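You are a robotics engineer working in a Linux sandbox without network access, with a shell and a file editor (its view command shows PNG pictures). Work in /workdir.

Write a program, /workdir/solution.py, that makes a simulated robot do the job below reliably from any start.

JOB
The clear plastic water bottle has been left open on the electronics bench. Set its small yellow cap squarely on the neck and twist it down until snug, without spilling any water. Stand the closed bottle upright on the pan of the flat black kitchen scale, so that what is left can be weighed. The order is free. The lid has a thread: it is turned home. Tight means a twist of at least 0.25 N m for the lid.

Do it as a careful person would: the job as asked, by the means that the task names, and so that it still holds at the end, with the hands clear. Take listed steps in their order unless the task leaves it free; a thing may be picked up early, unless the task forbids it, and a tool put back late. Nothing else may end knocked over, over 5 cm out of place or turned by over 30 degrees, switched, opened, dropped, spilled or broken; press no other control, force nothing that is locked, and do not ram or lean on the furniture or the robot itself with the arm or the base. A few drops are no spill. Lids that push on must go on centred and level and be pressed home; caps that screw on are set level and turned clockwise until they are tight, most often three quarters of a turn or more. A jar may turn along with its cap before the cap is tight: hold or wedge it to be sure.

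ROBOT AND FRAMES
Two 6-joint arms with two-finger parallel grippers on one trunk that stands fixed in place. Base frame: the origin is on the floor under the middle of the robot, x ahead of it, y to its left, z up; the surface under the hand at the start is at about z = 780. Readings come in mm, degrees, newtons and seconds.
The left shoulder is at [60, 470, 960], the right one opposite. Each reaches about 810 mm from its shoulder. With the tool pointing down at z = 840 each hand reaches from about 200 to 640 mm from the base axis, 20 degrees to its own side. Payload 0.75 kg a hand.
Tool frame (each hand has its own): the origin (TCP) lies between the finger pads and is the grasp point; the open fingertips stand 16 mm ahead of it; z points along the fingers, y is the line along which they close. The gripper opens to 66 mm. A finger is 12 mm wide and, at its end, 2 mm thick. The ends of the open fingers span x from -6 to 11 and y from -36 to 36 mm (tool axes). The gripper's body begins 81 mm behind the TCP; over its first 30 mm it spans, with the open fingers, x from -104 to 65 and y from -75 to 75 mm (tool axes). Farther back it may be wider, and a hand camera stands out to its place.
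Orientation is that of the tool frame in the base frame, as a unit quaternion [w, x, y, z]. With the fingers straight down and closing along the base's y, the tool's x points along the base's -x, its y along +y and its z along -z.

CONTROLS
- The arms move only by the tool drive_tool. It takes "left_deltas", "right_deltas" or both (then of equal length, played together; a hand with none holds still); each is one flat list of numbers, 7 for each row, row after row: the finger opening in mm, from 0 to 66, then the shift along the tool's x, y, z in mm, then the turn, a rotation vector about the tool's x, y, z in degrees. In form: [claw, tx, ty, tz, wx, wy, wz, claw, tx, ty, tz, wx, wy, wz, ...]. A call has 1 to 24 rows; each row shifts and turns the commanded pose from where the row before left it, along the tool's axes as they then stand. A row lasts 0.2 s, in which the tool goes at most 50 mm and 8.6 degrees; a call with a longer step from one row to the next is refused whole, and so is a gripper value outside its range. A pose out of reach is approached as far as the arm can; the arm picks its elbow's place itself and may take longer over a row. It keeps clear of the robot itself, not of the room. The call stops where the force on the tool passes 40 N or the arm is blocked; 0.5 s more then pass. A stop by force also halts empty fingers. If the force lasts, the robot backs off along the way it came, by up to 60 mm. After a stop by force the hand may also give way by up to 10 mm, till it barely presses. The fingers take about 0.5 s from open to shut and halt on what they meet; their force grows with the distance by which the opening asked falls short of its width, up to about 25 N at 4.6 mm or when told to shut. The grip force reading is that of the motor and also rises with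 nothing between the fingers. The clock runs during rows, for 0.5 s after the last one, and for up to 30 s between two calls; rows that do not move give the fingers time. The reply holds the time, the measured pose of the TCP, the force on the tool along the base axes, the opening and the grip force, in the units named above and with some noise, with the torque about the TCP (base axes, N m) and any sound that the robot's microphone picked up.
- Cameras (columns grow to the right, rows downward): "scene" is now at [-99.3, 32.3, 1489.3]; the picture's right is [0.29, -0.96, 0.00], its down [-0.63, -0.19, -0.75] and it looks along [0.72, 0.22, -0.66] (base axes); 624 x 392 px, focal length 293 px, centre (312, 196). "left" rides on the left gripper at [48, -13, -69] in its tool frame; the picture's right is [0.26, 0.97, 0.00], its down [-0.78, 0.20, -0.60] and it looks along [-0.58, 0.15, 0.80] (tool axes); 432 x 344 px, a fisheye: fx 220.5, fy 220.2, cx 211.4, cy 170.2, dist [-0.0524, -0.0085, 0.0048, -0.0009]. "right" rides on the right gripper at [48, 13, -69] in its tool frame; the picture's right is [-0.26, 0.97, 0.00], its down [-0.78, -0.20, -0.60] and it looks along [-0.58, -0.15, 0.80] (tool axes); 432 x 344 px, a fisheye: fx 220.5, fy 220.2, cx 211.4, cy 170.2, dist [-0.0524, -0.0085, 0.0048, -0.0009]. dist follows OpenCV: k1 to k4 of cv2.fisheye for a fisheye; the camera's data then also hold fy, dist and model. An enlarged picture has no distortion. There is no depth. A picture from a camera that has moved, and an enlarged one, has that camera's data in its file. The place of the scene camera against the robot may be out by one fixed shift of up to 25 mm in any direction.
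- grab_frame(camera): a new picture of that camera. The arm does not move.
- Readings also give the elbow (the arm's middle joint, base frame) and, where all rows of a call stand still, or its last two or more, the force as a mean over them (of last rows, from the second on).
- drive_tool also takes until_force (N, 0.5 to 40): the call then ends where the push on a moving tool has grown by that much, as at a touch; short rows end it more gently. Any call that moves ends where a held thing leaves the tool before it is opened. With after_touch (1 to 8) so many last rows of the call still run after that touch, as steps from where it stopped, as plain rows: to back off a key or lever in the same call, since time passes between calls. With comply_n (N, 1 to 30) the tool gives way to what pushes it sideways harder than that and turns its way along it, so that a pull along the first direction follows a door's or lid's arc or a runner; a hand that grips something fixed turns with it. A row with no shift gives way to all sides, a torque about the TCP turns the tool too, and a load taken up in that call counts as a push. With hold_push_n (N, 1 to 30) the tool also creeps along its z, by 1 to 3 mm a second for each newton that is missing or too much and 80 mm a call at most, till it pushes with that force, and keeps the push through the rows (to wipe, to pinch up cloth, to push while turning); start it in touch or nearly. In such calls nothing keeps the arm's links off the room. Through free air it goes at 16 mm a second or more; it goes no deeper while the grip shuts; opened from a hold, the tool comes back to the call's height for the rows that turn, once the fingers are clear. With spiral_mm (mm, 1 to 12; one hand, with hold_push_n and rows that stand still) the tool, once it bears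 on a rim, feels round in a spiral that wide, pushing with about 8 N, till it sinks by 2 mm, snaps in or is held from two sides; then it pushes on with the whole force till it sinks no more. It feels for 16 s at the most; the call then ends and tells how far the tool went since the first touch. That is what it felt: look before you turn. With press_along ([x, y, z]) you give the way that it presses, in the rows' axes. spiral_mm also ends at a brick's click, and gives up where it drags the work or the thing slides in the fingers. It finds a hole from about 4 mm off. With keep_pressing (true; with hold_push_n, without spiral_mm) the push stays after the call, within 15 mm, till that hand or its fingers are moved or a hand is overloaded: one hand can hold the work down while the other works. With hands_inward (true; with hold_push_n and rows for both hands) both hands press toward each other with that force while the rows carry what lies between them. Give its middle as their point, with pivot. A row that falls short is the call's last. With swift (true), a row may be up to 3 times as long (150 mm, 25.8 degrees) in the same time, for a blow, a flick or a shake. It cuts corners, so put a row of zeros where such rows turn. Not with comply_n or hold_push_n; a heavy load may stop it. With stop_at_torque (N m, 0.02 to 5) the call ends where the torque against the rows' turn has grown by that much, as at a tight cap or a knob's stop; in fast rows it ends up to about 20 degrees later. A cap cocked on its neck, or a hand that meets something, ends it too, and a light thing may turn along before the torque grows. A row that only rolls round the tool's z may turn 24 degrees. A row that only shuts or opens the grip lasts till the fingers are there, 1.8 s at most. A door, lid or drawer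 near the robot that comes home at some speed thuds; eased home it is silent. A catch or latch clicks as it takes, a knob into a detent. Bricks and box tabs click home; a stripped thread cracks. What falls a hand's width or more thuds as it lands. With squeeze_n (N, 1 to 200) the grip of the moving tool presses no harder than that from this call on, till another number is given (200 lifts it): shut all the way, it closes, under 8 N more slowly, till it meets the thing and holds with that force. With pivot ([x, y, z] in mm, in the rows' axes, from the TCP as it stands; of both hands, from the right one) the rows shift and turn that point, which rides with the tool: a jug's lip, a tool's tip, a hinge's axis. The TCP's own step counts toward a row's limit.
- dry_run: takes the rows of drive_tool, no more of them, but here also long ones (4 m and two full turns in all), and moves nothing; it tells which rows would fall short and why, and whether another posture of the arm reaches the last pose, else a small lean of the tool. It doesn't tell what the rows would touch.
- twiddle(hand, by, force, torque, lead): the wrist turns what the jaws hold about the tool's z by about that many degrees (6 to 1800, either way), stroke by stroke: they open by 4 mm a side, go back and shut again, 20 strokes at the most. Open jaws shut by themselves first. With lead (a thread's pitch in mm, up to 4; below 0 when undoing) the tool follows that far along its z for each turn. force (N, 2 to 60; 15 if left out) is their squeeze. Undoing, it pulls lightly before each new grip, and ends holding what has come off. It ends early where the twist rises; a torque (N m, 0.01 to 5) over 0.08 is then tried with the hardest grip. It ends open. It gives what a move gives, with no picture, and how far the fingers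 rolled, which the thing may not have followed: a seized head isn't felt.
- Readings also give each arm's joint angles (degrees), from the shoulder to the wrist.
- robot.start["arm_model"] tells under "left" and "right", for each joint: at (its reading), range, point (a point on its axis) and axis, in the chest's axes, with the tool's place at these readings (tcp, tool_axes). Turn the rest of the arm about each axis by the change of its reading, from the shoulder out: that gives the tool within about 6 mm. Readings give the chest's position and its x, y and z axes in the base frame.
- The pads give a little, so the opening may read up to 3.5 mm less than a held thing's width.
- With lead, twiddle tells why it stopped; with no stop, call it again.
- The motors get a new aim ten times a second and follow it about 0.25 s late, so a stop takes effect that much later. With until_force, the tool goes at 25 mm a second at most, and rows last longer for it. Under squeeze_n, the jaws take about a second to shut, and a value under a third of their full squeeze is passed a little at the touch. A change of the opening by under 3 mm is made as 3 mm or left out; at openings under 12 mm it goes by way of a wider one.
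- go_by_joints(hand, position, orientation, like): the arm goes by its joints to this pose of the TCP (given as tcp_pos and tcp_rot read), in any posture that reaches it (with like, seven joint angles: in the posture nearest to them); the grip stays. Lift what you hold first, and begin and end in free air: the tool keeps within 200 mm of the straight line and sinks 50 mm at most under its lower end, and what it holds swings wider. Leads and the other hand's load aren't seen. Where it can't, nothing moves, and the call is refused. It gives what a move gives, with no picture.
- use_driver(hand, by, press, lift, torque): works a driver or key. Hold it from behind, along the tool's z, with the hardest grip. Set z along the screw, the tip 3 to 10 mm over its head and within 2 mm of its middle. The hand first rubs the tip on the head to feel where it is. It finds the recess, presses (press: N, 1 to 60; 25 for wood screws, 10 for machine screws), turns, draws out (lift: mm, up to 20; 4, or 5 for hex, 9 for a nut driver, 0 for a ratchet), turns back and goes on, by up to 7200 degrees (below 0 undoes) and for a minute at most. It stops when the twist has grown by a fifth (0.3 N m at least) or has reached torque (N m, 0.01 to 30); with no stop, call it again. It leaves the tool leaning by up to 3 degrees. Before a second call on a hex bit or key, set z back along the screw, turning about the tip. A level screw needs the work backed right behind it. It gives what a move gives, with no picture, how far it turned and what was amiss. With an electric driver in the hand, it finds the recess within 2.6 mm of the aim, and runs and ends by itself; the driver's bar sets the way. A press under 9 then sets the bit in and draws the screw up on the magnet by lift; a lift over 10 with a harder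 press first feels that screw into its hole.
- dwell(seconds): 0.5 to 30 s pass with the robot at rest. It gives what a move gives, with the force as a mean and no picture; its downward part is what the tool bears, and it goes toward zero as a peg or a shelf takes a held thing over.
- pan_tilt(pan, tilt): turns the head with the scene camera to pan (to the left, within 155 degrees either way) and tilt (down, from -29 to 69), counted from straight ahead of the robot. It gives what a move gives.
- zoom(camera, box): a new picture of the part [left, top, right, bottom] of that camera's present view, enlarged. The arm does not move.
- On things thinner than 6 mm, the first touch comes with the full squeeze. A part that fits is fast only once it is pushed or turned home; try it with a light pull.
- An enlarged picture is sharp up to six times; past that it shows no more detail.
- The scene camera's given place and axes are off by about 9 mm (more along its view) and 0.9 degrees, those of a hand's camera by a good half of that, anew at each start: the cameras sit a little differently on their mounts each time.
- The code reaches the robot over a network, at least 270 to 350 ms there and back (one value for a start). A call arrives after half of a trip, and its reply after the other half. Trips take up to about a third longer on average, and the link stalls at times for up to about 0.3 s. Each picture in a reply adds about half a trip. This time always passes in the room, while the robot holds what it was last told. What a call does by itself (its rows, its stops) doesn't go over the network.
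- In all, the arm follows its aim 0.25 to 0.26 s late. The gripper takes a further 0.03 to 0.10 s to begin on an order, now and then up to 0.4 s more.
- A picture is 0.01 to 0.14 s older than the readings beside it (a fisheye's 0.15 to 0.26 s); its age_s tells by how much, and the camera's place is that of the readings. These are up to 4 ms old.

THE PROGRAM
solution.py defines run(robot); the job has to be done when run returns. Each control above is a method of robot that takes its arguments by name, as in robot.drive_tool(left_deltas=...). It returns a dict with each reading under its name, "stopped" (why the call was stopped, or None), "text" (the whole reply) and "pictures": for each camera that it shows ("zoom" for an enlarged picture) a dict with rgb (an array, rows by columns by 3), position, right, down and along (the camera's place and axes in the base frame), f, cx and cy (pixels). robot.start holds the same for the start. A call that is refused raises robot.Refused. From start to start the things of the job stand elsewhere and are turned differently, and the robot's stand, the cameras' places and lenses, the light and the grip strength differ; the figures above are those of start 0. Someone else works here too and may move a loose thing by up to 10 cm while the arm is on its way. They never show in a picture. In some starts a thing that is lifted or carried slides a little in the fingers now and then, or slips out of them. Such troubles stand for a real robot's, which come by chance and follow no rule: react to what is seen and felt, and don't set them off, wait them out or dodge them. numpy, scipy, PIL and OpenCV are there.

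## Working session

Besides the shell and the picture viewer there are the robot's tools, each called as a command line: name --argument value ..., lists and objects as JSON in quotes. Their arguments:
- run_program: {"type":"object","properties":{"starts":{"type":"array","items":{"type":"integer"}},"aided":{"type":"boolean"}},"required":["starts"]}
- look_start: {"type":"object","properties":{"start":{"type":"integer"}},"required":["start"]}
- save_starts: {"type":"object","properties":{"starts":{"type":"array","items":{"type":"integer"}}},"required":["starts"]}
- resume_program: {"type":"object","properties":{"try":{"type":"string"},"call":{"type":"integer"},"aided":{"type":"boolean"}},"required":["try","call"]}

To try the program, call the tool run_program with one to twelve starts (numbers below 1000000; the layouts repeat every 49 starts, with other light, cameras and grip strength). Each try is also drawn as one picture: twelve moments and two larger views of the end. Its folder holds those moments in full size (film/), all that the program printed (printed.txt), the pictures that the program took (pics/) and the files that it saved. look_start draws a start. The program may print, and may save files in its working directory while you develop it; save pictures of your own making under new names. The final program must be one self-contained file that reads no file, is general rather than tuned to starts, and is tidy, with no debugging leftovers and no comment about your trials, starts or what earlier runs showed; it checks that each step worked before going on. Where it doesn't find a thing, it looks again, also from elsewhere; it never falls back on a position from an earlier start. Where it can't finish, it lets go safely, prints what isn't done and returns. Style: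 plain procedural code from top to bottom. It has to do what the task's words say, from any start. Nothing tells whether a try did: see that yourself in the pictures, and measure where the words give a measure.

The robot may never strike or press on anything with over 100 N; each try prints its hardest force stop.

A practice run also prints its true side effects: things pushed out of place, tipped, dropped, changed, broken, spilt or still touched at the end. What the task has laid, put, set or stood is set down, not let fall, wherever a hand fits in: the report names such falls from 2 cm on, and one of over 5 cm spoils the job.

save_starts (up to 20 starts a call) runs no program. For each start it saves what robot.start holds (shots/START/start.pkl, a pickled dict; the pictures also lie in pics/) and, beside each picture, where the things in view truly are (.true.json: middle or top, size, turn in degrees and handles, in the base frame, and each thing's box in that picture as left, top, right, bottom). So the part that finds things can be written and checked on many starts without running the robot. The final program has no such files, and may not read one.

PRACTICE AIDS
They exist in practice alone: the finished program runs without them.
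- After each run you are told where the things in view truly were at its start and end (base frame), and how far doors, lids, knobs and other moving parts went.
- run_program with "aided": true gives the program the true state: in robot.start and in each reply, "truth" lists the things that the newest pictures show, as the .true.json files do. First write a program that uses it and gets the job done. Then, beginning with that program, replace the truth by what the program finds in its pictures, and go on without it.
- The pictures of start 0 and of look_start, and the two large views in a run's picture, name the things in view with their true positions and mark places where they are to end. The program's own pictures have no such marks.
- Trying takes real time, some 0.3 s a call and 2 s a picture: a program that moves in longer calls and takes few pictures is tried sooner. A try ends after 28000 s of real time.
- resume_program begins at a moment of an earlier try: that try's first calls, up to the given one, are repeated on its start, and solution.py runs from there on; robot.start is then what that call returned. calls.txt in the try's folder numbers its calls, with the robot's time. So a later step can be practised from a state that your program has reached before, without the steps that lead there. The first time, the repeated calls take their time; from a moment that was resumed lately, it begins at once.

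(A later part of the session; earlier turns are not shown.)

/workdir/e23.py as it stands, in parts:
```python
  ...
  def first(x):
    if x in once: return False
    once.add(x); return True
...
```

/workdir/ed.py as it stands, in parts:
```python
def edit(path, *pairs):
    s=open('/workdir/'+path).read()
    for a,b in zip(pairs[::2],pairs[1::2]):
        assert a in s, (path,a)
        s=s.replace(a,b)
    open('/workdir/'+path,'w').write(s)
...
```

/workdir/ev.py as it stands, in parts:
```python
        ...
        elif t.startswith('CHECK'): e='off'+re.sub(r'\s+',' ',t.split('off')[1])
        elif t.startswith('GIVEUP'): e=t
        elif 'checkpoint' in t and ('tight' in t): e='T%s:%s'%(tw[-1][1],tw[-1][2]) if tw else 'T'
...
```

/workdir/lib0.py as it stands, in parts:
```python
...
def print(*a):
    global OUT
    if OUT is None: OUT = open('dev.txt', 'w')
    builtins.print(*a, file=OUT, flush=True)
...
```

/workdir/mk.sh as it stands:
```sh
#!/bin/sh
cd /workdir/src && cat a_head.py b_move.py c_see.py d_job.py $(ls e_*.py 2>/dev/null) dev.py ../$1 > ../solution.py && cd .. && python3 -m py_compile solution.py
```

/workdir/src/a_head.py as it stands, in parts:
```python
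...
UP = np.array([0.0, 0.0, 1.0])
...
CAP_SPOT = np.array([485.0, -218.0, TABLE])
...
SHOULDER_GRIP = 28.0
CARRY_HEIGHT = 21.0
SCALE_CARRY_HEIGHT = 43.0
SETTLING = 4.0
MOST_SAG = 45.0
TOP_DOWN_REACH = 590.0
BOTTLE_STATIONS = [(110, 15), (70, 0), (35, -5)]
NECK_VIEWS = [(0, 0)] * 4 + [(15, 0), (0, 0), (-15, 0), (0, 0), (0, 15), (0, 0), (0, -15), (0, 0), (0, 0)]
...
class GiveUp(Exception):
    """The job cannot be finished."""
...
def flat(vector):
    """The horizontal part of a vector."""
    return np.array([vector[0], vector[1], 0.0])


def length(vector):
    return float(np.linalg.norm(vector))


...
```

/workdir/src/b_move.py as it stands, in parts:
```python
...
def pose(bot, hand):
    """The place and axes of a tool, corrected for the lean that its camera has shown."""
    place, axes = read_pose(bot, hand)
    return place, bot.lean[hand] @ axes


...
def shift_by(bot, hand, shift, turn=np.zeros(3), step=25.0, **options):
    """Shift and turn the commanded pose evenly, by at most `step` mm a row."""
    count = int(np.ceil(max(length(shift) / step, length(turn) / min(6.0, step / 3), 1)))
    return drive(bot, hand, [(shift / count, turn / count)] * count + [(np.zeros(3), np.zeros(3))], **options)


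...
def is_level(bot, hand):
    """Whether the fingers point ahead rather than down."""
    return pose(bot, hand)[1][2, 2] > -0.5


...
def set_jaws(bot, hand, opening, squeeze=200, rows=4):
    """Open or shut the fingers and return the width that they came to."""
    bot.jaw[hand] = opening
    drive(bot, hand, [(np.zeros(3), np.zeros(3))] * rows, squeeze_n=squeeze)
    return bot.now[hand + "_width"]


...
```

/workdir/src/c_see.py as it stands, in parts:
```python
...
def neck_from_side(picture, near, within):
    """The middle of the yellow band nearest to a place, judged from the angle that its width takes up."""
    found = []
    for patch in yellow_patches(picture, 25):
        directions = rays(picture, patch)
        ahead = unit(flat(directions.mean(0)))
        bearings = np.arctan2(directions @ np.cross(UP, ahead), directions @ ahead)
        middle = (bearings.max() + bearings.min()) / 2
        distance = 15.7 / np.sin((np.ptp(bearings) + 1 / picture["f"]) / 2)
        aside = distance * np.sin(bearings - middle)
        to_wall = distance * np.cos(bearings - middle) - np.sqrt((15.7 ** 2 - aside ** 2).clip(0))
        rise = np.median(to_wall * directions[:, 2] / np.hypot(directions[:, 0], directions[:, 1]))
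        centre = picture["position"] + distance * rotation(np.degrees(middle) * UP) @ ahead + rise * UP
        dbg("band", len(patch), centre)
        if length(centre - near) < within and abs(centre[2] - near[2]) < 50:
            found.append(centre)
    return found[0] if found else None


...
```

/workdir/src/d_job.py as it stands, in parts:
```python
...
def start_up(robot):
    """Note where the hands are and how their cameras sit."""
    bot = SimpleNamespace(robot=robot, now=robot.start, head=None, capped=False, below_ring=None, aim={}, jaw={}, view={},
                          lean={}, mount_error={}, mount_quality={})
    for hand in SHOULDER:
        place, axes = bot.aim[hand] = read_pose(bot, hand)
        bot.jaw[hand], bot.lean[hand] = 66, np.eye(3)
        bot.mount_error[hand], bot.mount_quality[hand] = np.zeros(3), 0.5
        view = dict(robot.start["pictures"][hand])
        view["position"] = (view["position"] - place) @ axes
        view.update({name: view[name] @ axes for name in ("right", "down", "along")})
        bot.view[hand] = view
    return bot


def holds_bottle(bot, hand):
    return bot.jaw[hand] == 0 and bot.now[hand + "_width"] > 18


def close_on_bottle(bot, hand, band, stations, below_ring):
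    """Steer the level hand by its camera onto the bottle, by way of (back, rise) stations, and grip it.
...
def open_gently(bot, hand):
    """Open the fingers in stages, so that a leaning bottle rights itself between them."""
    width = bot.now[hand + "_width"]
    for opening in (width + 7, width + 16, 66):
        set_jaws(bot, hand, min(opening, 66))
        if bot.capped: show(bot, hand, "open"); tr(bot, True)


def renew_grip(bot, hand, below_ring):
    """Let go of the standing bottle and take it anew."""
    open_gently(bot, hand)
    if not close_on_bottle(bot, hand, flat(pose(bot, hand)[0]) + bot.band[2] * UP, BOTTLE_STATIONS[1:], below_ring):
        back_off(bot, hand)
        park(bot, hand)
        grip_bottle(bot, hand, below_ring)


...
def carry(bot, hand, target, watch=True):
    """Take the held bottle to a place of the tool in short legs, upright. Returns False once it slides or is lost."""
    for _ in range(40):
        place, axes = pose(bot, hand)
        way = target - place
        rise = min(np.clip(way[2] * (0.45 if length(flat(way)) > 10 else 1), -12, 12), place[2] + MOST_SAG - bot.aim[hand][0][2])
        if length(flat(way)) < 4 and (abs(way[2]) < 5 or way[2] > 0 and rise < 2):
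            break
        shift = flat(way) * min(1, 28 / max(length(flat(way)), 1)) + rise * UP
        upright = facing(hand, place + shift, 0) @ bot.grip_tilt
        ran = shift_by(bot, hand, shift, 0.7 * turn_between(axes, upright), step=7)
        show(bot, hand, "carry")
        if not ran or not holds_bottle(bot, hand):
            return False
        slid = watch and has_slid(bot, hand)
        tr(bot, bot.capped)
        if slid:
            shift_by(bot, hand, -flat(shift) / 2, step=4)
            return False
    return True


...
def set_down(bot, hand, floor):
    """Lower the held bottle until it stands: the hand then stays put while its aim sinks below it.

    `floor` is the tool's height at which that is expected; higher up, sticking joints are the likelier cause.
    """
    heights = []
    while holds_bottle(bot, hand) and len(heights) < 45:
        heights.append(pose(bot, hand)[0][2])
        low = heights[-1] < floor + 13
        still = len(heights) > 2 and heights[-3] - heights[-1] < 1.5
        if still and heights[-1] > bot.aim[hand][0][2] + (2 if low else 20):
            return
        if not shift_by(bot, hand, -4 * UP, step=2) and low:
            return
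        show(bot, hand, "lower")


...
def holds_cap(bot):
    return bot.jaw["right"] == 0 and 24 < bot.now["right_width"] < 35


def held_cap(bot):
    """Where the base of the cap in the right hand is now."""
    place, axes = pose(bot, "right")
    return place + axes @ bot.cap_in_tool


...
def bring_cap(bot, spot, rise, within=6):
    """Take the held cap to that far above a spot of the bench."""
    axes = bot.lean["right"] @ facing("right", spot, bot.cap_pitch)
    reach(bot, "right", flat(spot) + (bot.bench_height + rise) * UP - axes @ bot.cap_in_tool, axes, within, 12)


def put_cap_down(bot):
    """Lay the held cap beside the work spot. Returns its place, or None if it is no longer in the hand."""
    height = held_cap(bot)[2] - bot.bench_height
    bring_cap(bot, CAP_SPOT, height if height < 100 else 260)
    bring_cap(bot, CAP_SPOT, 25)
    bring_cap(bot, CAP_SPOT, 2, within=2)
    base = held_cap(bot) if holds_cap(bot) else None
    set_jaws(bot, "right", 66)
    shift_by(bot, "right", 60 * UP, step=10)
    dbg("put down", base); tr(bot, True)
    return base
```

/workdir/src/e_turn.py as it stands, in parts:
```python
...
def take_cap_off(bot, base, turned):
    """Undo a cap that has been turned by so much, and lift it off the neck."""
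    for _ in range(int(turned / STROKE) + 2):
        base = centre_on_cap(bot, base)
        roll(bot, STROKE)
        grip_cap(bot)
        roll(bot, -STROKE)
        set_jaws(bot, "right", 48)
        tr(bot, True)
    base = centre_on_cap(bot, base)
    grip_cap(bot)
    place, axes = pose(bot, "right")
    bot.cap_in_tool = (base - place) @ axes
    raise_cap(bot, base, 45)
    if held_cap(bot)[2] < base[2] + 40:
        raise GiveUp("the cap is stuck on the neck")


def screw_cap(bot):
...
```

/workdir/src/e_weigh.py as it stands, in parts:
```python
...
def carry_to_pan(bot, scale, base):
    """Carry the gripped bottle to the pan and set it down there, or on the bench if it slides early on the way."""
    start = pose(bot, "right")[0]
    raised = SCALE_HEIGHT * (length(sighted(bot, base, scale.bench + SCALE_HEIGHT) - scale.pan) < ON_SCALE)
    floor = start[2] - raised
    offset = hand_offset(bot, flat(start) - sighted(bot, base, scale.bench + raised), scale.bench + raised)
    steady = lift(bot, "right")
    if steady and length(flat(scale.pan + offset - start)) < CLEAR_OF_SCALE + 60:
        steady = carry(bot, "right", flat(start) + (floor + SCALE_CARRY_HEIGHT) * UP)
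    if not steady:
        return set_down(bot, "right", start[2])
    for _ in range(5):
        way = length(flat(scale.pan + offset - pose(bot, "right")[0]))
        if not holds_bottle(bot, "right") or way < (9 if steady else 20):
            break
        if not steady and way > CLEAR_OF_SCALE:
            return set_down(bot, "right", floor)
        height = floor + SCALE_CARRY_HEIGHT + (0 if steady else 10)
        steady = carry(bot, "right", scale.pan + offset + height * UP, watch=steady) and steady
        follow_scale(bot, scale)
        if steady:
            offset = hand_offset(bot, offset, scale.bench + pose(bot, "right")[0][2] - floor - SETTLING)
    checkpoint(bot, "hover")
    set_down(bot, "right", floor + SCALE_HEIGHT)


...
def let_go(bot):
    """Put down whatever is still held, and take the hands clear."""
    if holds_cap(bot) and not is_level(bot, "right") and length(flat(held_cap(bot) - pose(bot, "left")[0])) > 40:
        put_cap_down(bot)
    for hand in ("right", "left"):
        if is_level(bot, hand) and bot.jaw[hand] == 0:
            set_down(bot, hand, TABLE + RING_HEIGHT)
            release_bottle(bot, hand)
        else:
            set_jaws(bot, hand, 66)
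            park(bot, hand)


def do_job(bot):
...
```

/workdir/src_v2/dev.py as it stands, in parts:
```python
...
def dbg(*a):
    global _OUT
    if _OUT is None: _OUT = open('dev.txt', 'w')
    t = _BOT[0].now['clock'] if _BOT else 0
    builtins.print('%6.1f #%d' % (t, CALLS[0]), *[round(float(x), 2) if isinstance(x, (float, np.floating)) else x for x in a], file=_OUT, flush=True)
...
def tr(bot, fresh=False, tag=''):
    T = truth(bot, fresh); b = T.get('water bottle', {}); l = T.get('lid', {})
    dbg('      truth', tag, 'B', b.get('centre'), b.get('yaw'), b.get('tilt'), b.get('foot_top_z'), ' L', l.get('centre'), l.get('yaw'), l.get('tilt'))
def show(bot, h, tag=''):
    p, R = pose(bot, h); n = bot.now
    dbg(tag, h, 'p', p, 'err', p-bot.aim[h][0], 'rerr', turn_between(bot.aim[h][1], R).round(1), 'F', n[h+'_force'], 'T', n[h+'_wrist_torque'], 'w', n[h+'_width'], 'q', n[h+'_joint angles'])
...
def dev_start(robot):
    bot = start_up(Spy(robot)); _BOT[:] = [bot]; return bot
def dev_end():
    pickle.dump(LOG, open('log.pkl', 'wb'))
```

View /workdir/view/m.png

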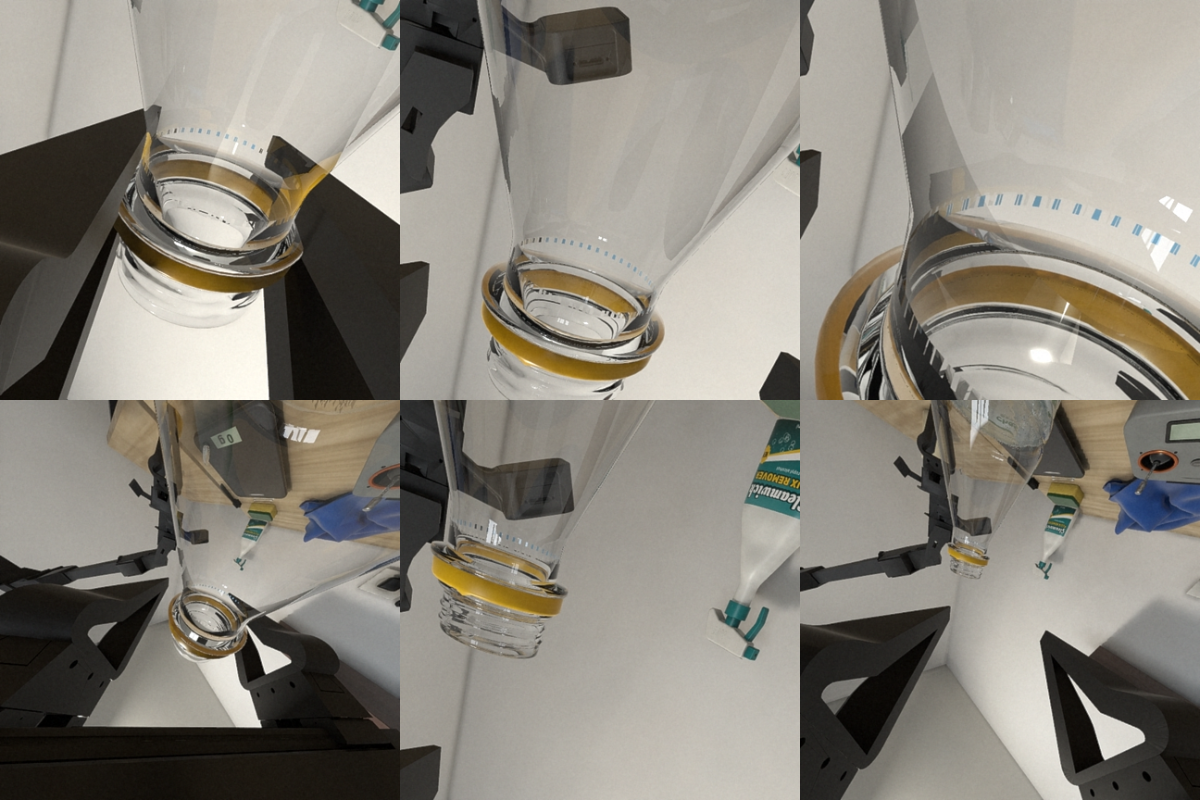

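```bash
cd /workdir; cat > t11.py <<'EOF'
import re,glob,sys
def nums(s): return [float(x) for x in re.findall(r'-?\d+\.?\d*',s)]
for r in sys.argv[1:]:
  for d in sorted(glob.glob(f'runs/{r}_start*'),key=lambda x:int(x.split('start')[1])):
    L=open(d+'/dev.txt').read().split('\n'); out=[]; z0=None; cur=None
    for i,l in enumerate(L):
        if 'gripped left' in l: z0=nums(l.split(' p ')[1])[2]; out.append('|')
        if ' carry left' in l:
            z=nums(l.split(' p ')[1])[2]; e=nums(l.split(' err ')[1])[2]
            t=[x for x in L[i+1:i+4] if 'truth' in x and ' B [' in x]
            b=nums(t[0].split(' B ')[1]) if t else None
            s='%d/%s'%(z-z0, '%d'%(b[2]-886.5) if b else '?')
            if b and b[4]>4: s+='t%d'%b[4]
            if any('left the tool' in x for x in L[i-1:i]): s+='!LEFT'
            y=[x for x in L[i+1:i+2] if 'yellow' in x]
            if y and float(y[0].split()[-1])<0.6: s+='!SLID'
            out.append(s)
    print(d.split('/')[1],' '.join(out))
EOF
python3 t11.py 034 036 037 | cut -c1-330
```

```text
034_start9 | 0/0 0/0 4/4 9/9 13/13 19/19 41/41 31/31 23/23 22/22 19/19 21/21 |
034_start10 | 0/0 0/0 0/1 6/6 14/14 21/21 24/24 26/25 28/28 28/28 21/21 | 0/0 0/0 9/10 21/21 40/40 26/27 23/24 19/20 21/23 20/21 19/21 19/22 |
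034_start11 | 0/0 0/0 3/3 10/10 15/14 19/19 27/27 27/26 25/24 | 0/0 0/0 9/9 20/19 31/31 33/32 26/25 23/23 19/19 19/18 20/19 21/21 21/20 20/19 |
034_start12 | 0/0 0/0 0/1 6/7 10/11 14/15 20/20 27/28 37/37 27/28 23/23 20/21 18/19 21/22 |
034_start13 | 0/0 0/0 3/3 7/7 11/11 17/16 23/23 25/25 26/25 25/24 | 0/0 0/0 9/9 19/19 39/40 28/29 23/24 20/21 20/21 19/20 19/20 |
034_start14 | 0/0 0/0 5/6 14/14 21/21 29/29 27/27 24/24 | 0/0 0/0 9/9 21/21 38/38 26/27 22/22 20/20 19/19 19/19 19/19 18/18 18/19 |
034_start15 | 0/0 0/0 2/2 7/7 10/10 16/16 36/0!LEFT | 0/0 0/0 5/5 28/0!LEFT | 0/0 0/0 0/0 10/11 21/21 35/31 40/35 27/22 24/19 21/17 |
034_start16 | 0/0 0/0 0/0 1/1 1/2 7/8 16/16 | 0/0 0/0 4/4 9/9 14/15 20/20 38/38 32/32 26/26 21/21 20/19 19/19 |
034_start17 | 0/0 0/0 6/7 13/14 20/21 27/28 36/36 29/30 24/25 21/22 23/24 20/22 21/22 20/22 19/22 19/22 |
034_start18 | 0/0 0/0 5/5 11/7!SLID | 0/0 0/0 4/4 8/8 13/13 17/17 25/25 26/26 25/25 | 0/0 0/0 16/0!SLID | 0/0 0/0 8/6 16/13 19/16 19/17 19/17 19/17 |
034_start19 | 0/0 0/0 5/5 11/12 18/19 26/26 28/28 26/27 23/23 | 0/0 2/2 12/12 21/21 39/39 27/27 22/22 21/21 19/19 20/20 19/19 17/17 20/20 |
034_start20 | 0/0 0/0 0/0 6/6 15/16 22/23 25/25 25/25 20/21 | 0/0 0/0 10/11 21/22 39/39 28/28 23/23 21/21 20/19 18/18 19/19 |
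036_start21 | 0/0 0/0 11/0!SLID | 0/0 0/0 0/0 7/8 9/9 17/17 22/20 24/22 | 0/0 0/0 8/8 18/19 35/35 33/33 28/28 24/24 22/22 20/20 20/20 18/18 19/19 |
036_start22 | 0/0 0/0 1/1 16/16 30/30 24/24 22/22 22/22 20/21 |
036_start23 | 0/0 0/0 6/6 16/16 24/24 28/28 30/30 20/20 | 0/0 0/0 11/11 18/19 28/28 34/33 28/28 24/24 22/23 20/21 19/20 20/20 20/21 20/21 20/21 17/19 21/23 |
036_start26 | 0/0 0/0 7/8 17/18 39/40t5 30/30 25/25 23/23 20/20 18/18 19/19 |
036_start27 | 0/0 0/0 5/5 8/8 11/11 13/14 17/17 24/24 25/21 28/25 26/23 27/24 27/24 27/23 20/17 | 0/0 0/0 7/7 20/20 40/39 31/30 25/24 22/20 20/18 19/17 18/15 19/16 |
036_start28 | 0/0 1/1 9/9 21/21 28/28 35/35 30/29 25/24 23/23 21/21 20/19 20/20 18/18 20/19 20/19 20/19 |
036_start29 | 0/0 0/0 1/2 7/7 11/11 16/16 24/24 27/27 26/26 27/27 22/22 | 0/0 2/3 11/11 24/24 39/39 30/29 24/24 22/22 21/20 20/19 20/19 18/18 |
036_start30 | 0/0 1/1t5 8/8t5 18/18t5 28/27t6 27/26t5 24/24t5 | 0/0 2/1t5 10/10t5 21/21t5 37/36t6 29/29t5 24/24t5 23/23t5 20/20t5 19/20t5 20/21t5 18/20t6 |
036_start31 | 0/0 0/0 0/0 5/5 14/13 21/20 24/23 23/22 24/22 25/23 22/20 | 0/0 1/1 13/13 20/20 36/36 27/28 25/25 23/24 20/21 19/21 19/20 18/20 18/20 |
036_start32 | 0/0 0/0 0/0 1/1 6/6 14/14 23/23 | 0/0 0/0 0/1 7/7 10/10 12/12 14/14 17/17 44/44 32/32 26/26 23/23 |
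036_start33 | 0/0 0/0 4/4 11/11 19/19 24/24 27/27 25/26 | 0/0 0/0 7/8 20/20 36/36 32/32 27/27 23/23 21/21 20/20 19/19 20/20 20/20 |
036_start34 | 0/0 0/0 0/0 4/5 7/7 9/9 17/16 22/22 21/21 | 0/0 0/0 4/4 9/9 14/14 19/20 38/38 34/34 28/28 24/24 21/22 21/22 |
037_start21 | 0/0 0/0 0/1 6/6 11/11 17/17 22/23 24/24 25/26 | 0/0 0/0 7/8 17/17 35/35 34/34 27/27 23/23 22/22 21/21 19/19 20/19 20/19 |
037_start22 | 0/0 0/0 1/2 20/0!LEFT | 0/0 0/0 15/0!SLID | 0/0 0/0 15/0!SLID | 0/0 0/0 4/5 15/15 20/21 44/41 33/30 27/18!SLID | 0/0 0/0 2/2 13/13 20/19 46/46 35/35 22/22 |
037_start23 | 0/0 0/0 7/8 15/15 23/24 28/28 27/27 31/30 23/23 | 0/0 2/2 11/11 19/19 28/28 35/35 28/28 25/25 23/23 21/21 19/20 19/20 17/18 20/21 20/21 20/21 20/21 |
037_start26 | 0/0 0/0 5/6 16/17 22/23 41/41t5 30/30 25/25 24/23 21/21 20/19 19/19 |
037_start27 | 0/0 0/0 0/1 8/8 11/11 13/13 21/21 24/24 27/27 26/26 27/28 27/28 25/25 | 0/0 0/0 9/9 20/20 39/38 31/30 26/25 21/20 22/20 20/14!SLID | 0/0 0/0 0/1 35/0!LEFT
037_start28 | 0/0 0/0 10/10 20/20 28/28 36/36 28/28 25/25 23/23 21/21 19/19 18/18 21/21 19/18 18/18 19/19 |
037_start29 | 0/0 0/0 3/4 9/10 13/13 17/17 26/26 28/28 27/27 27/27 26/26 26/27 29/29 21/21 | 0/0 3/3 12/12 21/21 38/38 29/28 24/23 22/20 21/20 19/18 19/18 21/19 19/17 |
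037_start30 | 0/0 1/1 6/7t5 17/17t5 26/26t5 25/25t5 26/25 26/25 26/24 25/24 26/24 24/22 | 0/1 9/10 20/21t5 31/32t5 26/27 23/24t5 22/23t5 21/22 20/22 19/21 20/22t5 20/23t5 19/23t5 19/22t5 18/22t5 19/23t5 18/23t5 21/26t6 |
037_start31 | 0/0 0/0 0/0 4/4 12/11 18/17 23/23 23/22 25/25 25/25 29/27 28/26 21/20 | 0/0 2/2 14/14 19/19 38/38 29/29 24/25 22/23 20/21 20/21 19/20 18/20 20/22 |
037_start32 | 0/0 0/0 0/0 8/0!SLID | 0/0 0/0 0/0 0/0 3/3 9/10 16/16 | 0/0 0/0 1/1 29/29 24/24 22/21 21/20 |
037_start33 | 0/0 0/0 4/4 9/9 15/16 24/24 26/25 26/26 26/26 29/28 30/30 21/21 | 0/0 0/0 11/11 20/20 36/36 34/34 26/26 22/22 21/21 21/20 19/18 19/19 18/18 |
037_start34 | 0/0 0/0 1/1 8/8 16/15 22/22 | 0/0 0/0 5/5 9/9 14/14 20/20 40/40 34/33 26/26 24/24 22/23 20/21 |
```

```bash
cd /workdir; cat > t12.py <<'EOF'
import re,glob,sys
def nums(s): return [float(x) for x in re.findall(r'-?\d+\.?\d*',s)]
hand=sys.argv[1]
for r in sys.argv[2:]:
  for d in sorted(glob.glob(f'runs/{r}_start*'),key=lambda x:int(x.split('start')[1])):
    L=open(d+'/dev.txt').read().split('\n'); out=[]; p0=None
    for i,l in enumerate(L):
        if 'gripped '+hand in l: p0=nums(l.split(' p ')[1])[:3]; q=p0; out.append('|')
        if ' carry '+hand in l:
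            p=nums(l.split(' p ')[1])[:3]; e=nums(l.split(' err ')[1])[2]
            side=((p[0]-q[0])**2+(p[1]-q[1])**2)**.5>8; q=p
            out.append('%s%d:%d'%('>' if side else '',p[2]-p0[2],p[2]-e-p0[2]))
    print(d.split('/')[1][4:],' '.join(out))
EOF
echo "height:aim height"; python3 t12.py left 036 | cut -c1-260;  python3 t12.py right 036 | cut -c1-260
```

```text
height:aim height
start21 | 0:19 0:31 11:43 | 0:18 0:30 0:42 7:45 9:52 >17:54 >22:55 >24:55 | 0:18 0:30 8:42 18:53 >35:54 >33:48 >28:42 >24:39 >22:38 >20:37 >20:38 >18:38 >19:39 |
start22 | 0:21 0:33 1:45 >16:46 >30:48 >24:43 >22:42 >22:42 >20:41 |
start23 | 0:17 0:29 6:41 16:51 >24:53 >28:51 30:44 20:34 | 0:15 0:27 11:39 18:49 >28:50 >34:47 >28:41 >24:37 >22:36 >20:35 >19:35 >20:36 >20:36 >20:37 >20:37 >17:37 21:41 |
start26 | 0:16 0:28 7:40 17:52 >39:53 >30:45 >25:41 >23:39 >20:38 >18:38 >19:39 |
start27 | 0:20 0:32 5:44 8:50 11:53 13:56 17:58 >24:60 >25:59 >28:57 >26:53 27:48 27:42 27:35 20:30 | 0:17 0:29 7:41 20:52 >40:53 >31:44 >25:39 >22:38 >20:37 >19:37 >18:38 >19:41 |
start28 | 0:19 1:31 9:43 21:54 >28:54 >35:50 >30:44 >25:40 >23:38 >21:37 >20:37 >20:37 >18:37 >20:38 >20:39 >20:39 |
start29 | 0:17 0:29 1:41 7:46 11:52 16:56 >24:58 >27:56 >26:53 >27:51 >22:45 | 0:18 2:30 11:42 24:52 >39:51 >30:43 >24:39 >22:38 >21:37 >20:37 >20:38 >18:38 |
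start30 | 0:19 1:31 8:43 18:53 >28:55 >27:51 24:45 | 0:16 2:28 10:40 21:51 >37:51 >29:43 >24:40 >23:38 >20:37 >19:38 >20:38 >18:39 |
start31 | 0:20 0:32 0:44 >5:45 >14:50 >21:53 >24:53 >23:52 >24:51 >25:50 >22:46 | 0:17 1:29 13:41 20:49 >36:49 >27:42 >25:39 >23:37 >20:36 >19:36 >19:36 >18:37 >18:38 |
start32 | 0:22 0:34 0:45 >1:45 >6:46 >14:51 23:58 | 0:19 0:31 0:43 7:45 10:52 12:55 14:57 17:59 >44:61 >32:50 >26:45 >23:42 |
start33 | 0:19 0:31 4:43 11:49 19:56 >24:57 >27:55 >25:52 | 0:17 0:29 7:41 20:52 >36:53 >32:46 >27:41 >23:38 >21:37 >20:37 >19:37 >20:37 >20:38 |
start34 | 0:18 0:30 0:42 4:45 7:49 9:52 >17:54 >22:56 21:55 | 0:22 0:34 4:45 9:49 14:54 19:59 >38:60 >34:52 >28:46 >24:43 >21:41 >21:41 |
start21 | | 0:18 5:30 17:42 >32:53 >46:58 >44:56 >42:56 >41:56 >41:57 >40:57 >40:58 >39:59 >39:61 >41:63 >40:63 43:66
start22 | | 0:18 6:30 14:42 20:49 >32:59 >45:64 >48:63 >46:60 >45:59 >43:58 >42:58 >41:58 >41:59 >40:59 >40:60 >41:61
start23 | | 0:16 3:28 12:40 20:48 >40:58 >46:59 >44:58 >42:57 >42:57 >40:58 >41:59 >41:60 >41:60 >39:61 >39:63 >41:64
start26 | | 0:17 5:29 17:41 >32:52 >44:57 >42:57 >44:57 >41:56 >40:57 >40:58 >41:59 >41:60 >39:61 >39:62 >40:64 >42:65 >19:65 19:64
start27 | | 0:15 4:27 13:39 21:47 >41:56 >46:57 >42:56 >43:56 >41:56 >41:56 >41:57 >41:58 >40:59 >41:60 >40:60 >39:62 >40:63 >19:64 >19:64 28:64 >38:73
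start28 | | 0:18 7:30 19:42 >31:52 >45:58 >44:57 >40:56 >41:57 >43:58 >39:58 >40:60 >40:61 >40:62 >40:63 >39:64 >41:66
start29 | | 0:16 1:28 13:40 20:48 >38:57 >47:60 >45:58 >40:56 >43:58 >42:57 >41:58 >39:58 >41:60 >41:61 >40:61 >40:63
start30 | | 0:17 4:29 14:41 22:48 >42:57 >45:58 >43:56 >42:56 >41:56 >41:57 >41:58 >39:59 >40:60 >39:61 >40:63 >39:64 >22:66 23:67
start31 | | 0:16 4:28 14:40 21:47 >36:57 >46:60 >43:58 >43:58 >42:58 >42:58 >40:59 >40:60 >40:61 >40:62 >40:63
start32 | | 0:17 7:29 19:41 >28:52 >41:59 >47:59 >45:57 >42:57 >42:57 >42:57 >40:57 >41:58 >41:59 >40:60 >40:61 >40:62 42:65
start33 | | 0:15 3:27 14:39 19:45 >33:56 >47:60 >46:58 >44:57 >40:56 >41:57 >41:58 >38:59 >40:61 >41:62 >39:63 >42:64
start34 | | 0:17 4:29 15:41 20:47 >31:57 >46:62 >47:61 >44:59 >42:58 >42:59 >42:59 >42:59 >40:60 >41:60 >40:61 >40:62 >18:64 19:63
```

```bash
cd /workdir; sed -n 482,494p runs/037_start22/calls.txt; python3 - <<'EOF'
import pickle
L=pickle.load(open('/workdir/runs/037_start22/log.pkl','rb'))
for e in L:
    if 470<e['call']<500: print(e['call'],e['now']['right_tcp_pos'],e['now']['right_force'])
import glob
for f in ('cp_seated.pkl',):
    c,st,x=pickle.load(open('/workdir/runs/037_start22/'+f,'rb')); print(c,st['bench_height'],st['cap_in_tool'],st['lean']['right'])
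EOF
grep -h "bench\|put down" runs/037_start2[1236]/dev.txt runs/037_start34/dev.txt
```

```text
482 654.3 s grab_frame
483 658.1 s drive_tool
484 663.1 s drive_tool
485 664.7 s drive_tool
486 666.0 s drive_tool
487 667.2 s drive_tool
488 668.4 s drive_tool
489 669.6 s drive_tool
490 670.9 s drive_tool
491 672.1 s drive_tool
492 673.9 s drive_tool
493 676.2 s drive_tool
494 676.5 s grab_frame
497 [458.1, -235.9, 944.7] [4.1, 2.7, -7.3]
597 778.3657620146831 [ 3.05591563 -0.67647367 18.46043072] [[ 9.98343646e-01  9.93361445e-04  5.75237114e-02]
 [ 1.59506362e-03  9.98988678e-01 -4.49341394e-02]
 [-5.75101722e-02  4.49514665e-02  9.97332415e-01]]
 128.1 #101 cap in tool [ 1.98  0.09 17.14] bench 780.55
 554.8 #399 put down [ 485.07 -217.9   784.47]
 578.9 #421 cap in tool [ 1.02  1.1  17.51] bench 780.0
  70.8 #56 cap in tool [ 3.45  0.23 18.77] bench 777.29
 676.2 #493 put down [ 486.65 -216.35  783.94]
 702.6 #517 cap in tool [ 1.86 -0.49 17.43] bench 778.37
 125.0 #100 cap in tool [ 4.5  -0.09 18.17] bench 781.76
 151.9 #114 put down [ 485.93 -217.67  783.96]
 180.9 #141 cap in tool [ 2.3  -0.18 17.04] bench 780.05
  54.6 #40 cap in tool [ 4.81  0.95 18.7 ] bench 780.21
  79.3 #53 put down [ 485.82 -217.25  783.24]
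 108.7 #78 cap in tool [ 2.52  0.47 17.6 ] bench 779.49
 119.7 #93 cap in tool [ 0.42 -1.34 18.6 ] bench 778.69
 235.9 #173 put down [ 485.04 -217.69  781.04]
 262.6 #197 cap in tool [ 1.92  0.86 18.32] bench 779.48
```

```bash
cd /workdir; cp -r src src_v3; python3 - <<'EOF'
exec(open('ed.py').read())
edit('src/a_head.py','CARRY_HEIGHT = 21.0\nSCALE','CARRY_HEIGHT = 14.0\nSCALE','MOST_SAG = 45.0\n','MOST_SAG = 45.0\nTRAVEL_SAG = 21.0\n')
edit('src/c_see.py','''    """The middle of the yellow band nearest to a place, judged from the angle that its width takes up."""
    found = []
''','''    """The middle of the largest yellow band at the neck's height, if that is `within` so far of a place.

    Its distance is judged from the angle that its width takes up.
    """
''','''        if length(centre - near) < within and abs(centre[2] - near[2]) < 50:
            found.append(centre)
    return found[0] if found else None
''','''        if length(centre - near) < 170 and abs(centre[2] - near[2]) < 50:
            return centre if length(centre - near) < within else None
    return None
''')
edit('src/d_job.py','''    """Open the fingers in stages, so that a leaning bottle rights itself between them."""
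    width''','''    """Open the fingers in stages, so that a leaning bottle rights itself; if it has left them, rise over it first."""
    if not holds_bottle(bot, hand):
        shift_by(bot, hand, MOST_SAG * UP, step=8)
    width''','''    """Let go of the standing bottle and take it anew."""
    open_gently(bot, hand)
    if not close_on_bottle(bot, hand, flat(pose(bot, hand)[0]) + bot.band[2] * UP, BOTTLE_STATIONS[1:], below_ring):
''','''    """Let go of the standing bottle and take it anew, looking for it from afar if it has left the fingers."""
    held, band = holds_bottle(bot, hand), flat(pose(bot, hand)[0]) + bot.band[2] * UP
    open_gently(bot, hand)
    if not (held and close_on_bottle(bot, hand, band, BOTTLE_STATIONS[1:], below_ring)):
''','''    for _ in range(40):
        place, axes = pose(bot, hand)
        way = target - place
        rise = min(np.clip(way[2] * (0.45 if length(flat(way)) > 10 else 1), -12, 12), place[2] + MOST_SAG - bot.aim[hand][0][2])
''','''    for leg in range(40):
        place, axes = pose(bot, hand)
        way = target - place
        travels = length(flat(way)) > 10
        highest_aim = target[2] + TRAVEL_SAG if travels and leg == 0 else place[2] + MOST_SAG
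        rise = min(np.clip(way[2] * (0.45 if travels else 1), -12, 12), highest_aim - bot.aim[hand][0][2])
''','''    """Lower the held bottle until it stands:''','''    """Lower the held bottle or cap until it stands:''',
'''    bring_cap(bot, CAP_SPOT, 2, within=2)
''','''    set_down(bot, "right", pose(bot, "right")[0][2] - held_cap(bot)[2] + bot.bench_height - 3)
''','head=None, capped=False,','head=None, seated=False, capped=False,')
edit('src/e_turn.py','''        raise GiveUp("the cap is stuck on the neck")
''','''        raise GiveUp("the cap is stuck on the neck")
    bot.seated = False
''','''    base = held_cap(bot)
    set_jaws(bot, "right", 48)
    shift_by(bot, "left", -HOLD''','''    base, bot.seated = held_cap(bot), True
    set_jaws(bot, "right", 48)
    shift_by(bot, "left", -HOLD''')
edit('src/e_weigh.py','''    if holds_cap(bot) and not is_level(bot, "right") and length(flat(held_cap(bot) - pose(bot, "left")[0])) > 40:
        put_cap_down(bot)
''','''    if holds_cap(bot) and not bot.seated:
        shift_by(bot, "right", MOST_SAG * UP, step=5)
        put_cap_down(bot)
''')
EOF
sed -i 's/holds_bottle(bot, hand) and len(heights)/holds(bot, hand) and len(heights)/' src/d_job.py; sed -i 's/holds_bottle(/holds(/g' src/*.py; grep -n "def holds" -A2 src/d_job.py; cat ed.py
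```

```text
18:def holds(bot, hand):
19-    return bot.jaw[hand] == 0 and bot.now[hand + "_width"] > 18
20-
--
252:def holds_cap(bot):
253-    return bot.jaw["right"] == 0 and 24 < bot.now["right_width"] < 35
254-
def edit(path, *pairs):
    s=open('/workdir/'+path).read()
    for a,b in zip(pairs[::2],pairs[1::2]):
        assert a in s, (path,a)
        s=s.replace(a,b)
    open('/workdir/'+path,'w').write(s)
def between(path, start, end, new):
    s=open('/workdir/'+path).read(); a=s.index(start); b=s.index(end,a) if end else len(s)
    open('/workdir/'+path,'w').write(s[:a]+new+s[b:])
```

```bash
cd /workdir; cat > e24.py <<'EOF'
def run(robot):
  global has_slid, measure_fit, TOP_DOWN_REACH
  bot = dev_start(robot)
  b = [t for t in robot.start['truth'] if t['name']=='water bottle'][0]['centre']
  k = int(b[0] + b[1]) % 3
  dbg('TEST', k)
  n = {False: 0, True: 0}
  old = has_slid
  def has_slid(bot, hand):
    n[bot.capped] += 1
    if (not bot.capped and n[False] == (5, 13, 0)[k]) or (bot.capped and n[True] == (0, 0, 6)[k]):
      dbg('INJECT'); tr(bot, True)
      set_jaws(bot, hand, 45); shift_by(bot, hand, (20 if bot.capped else 35) * UP, step=8); shift_by(bot, hand, pose(bot, hand)[1][:, 1] * 20, step=8); set_jaws(bot, hand, 0)
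      show(bot, hand, 'injected'); tr(bot, True)
      return True
    return old(bot, hand)
  if abs(b[0]-452) + abs(b[1]-74) < 3:
    old_fit = measure_fit; c = []
    def measure_fit(bot, ring, span):
      c.append(1)
      if len(c) < 2: return old_fit(bot, ring, span)
      raise GiveUp('test')
  if abs(b[0]-361) + abs(b[1]-63) < 3: TOP_DOWN_REACH = 520
  try:
    do_job(bot)
  finally:
    dev_end()
EOF
./mk.sh e24.py && echo ok; sed -i "s/elif t.startswith('GIVEUP'): e=t/elif t.startswith(('GIVEUP','INJECT')): e=t/" ev.py
```

```text
ok
```

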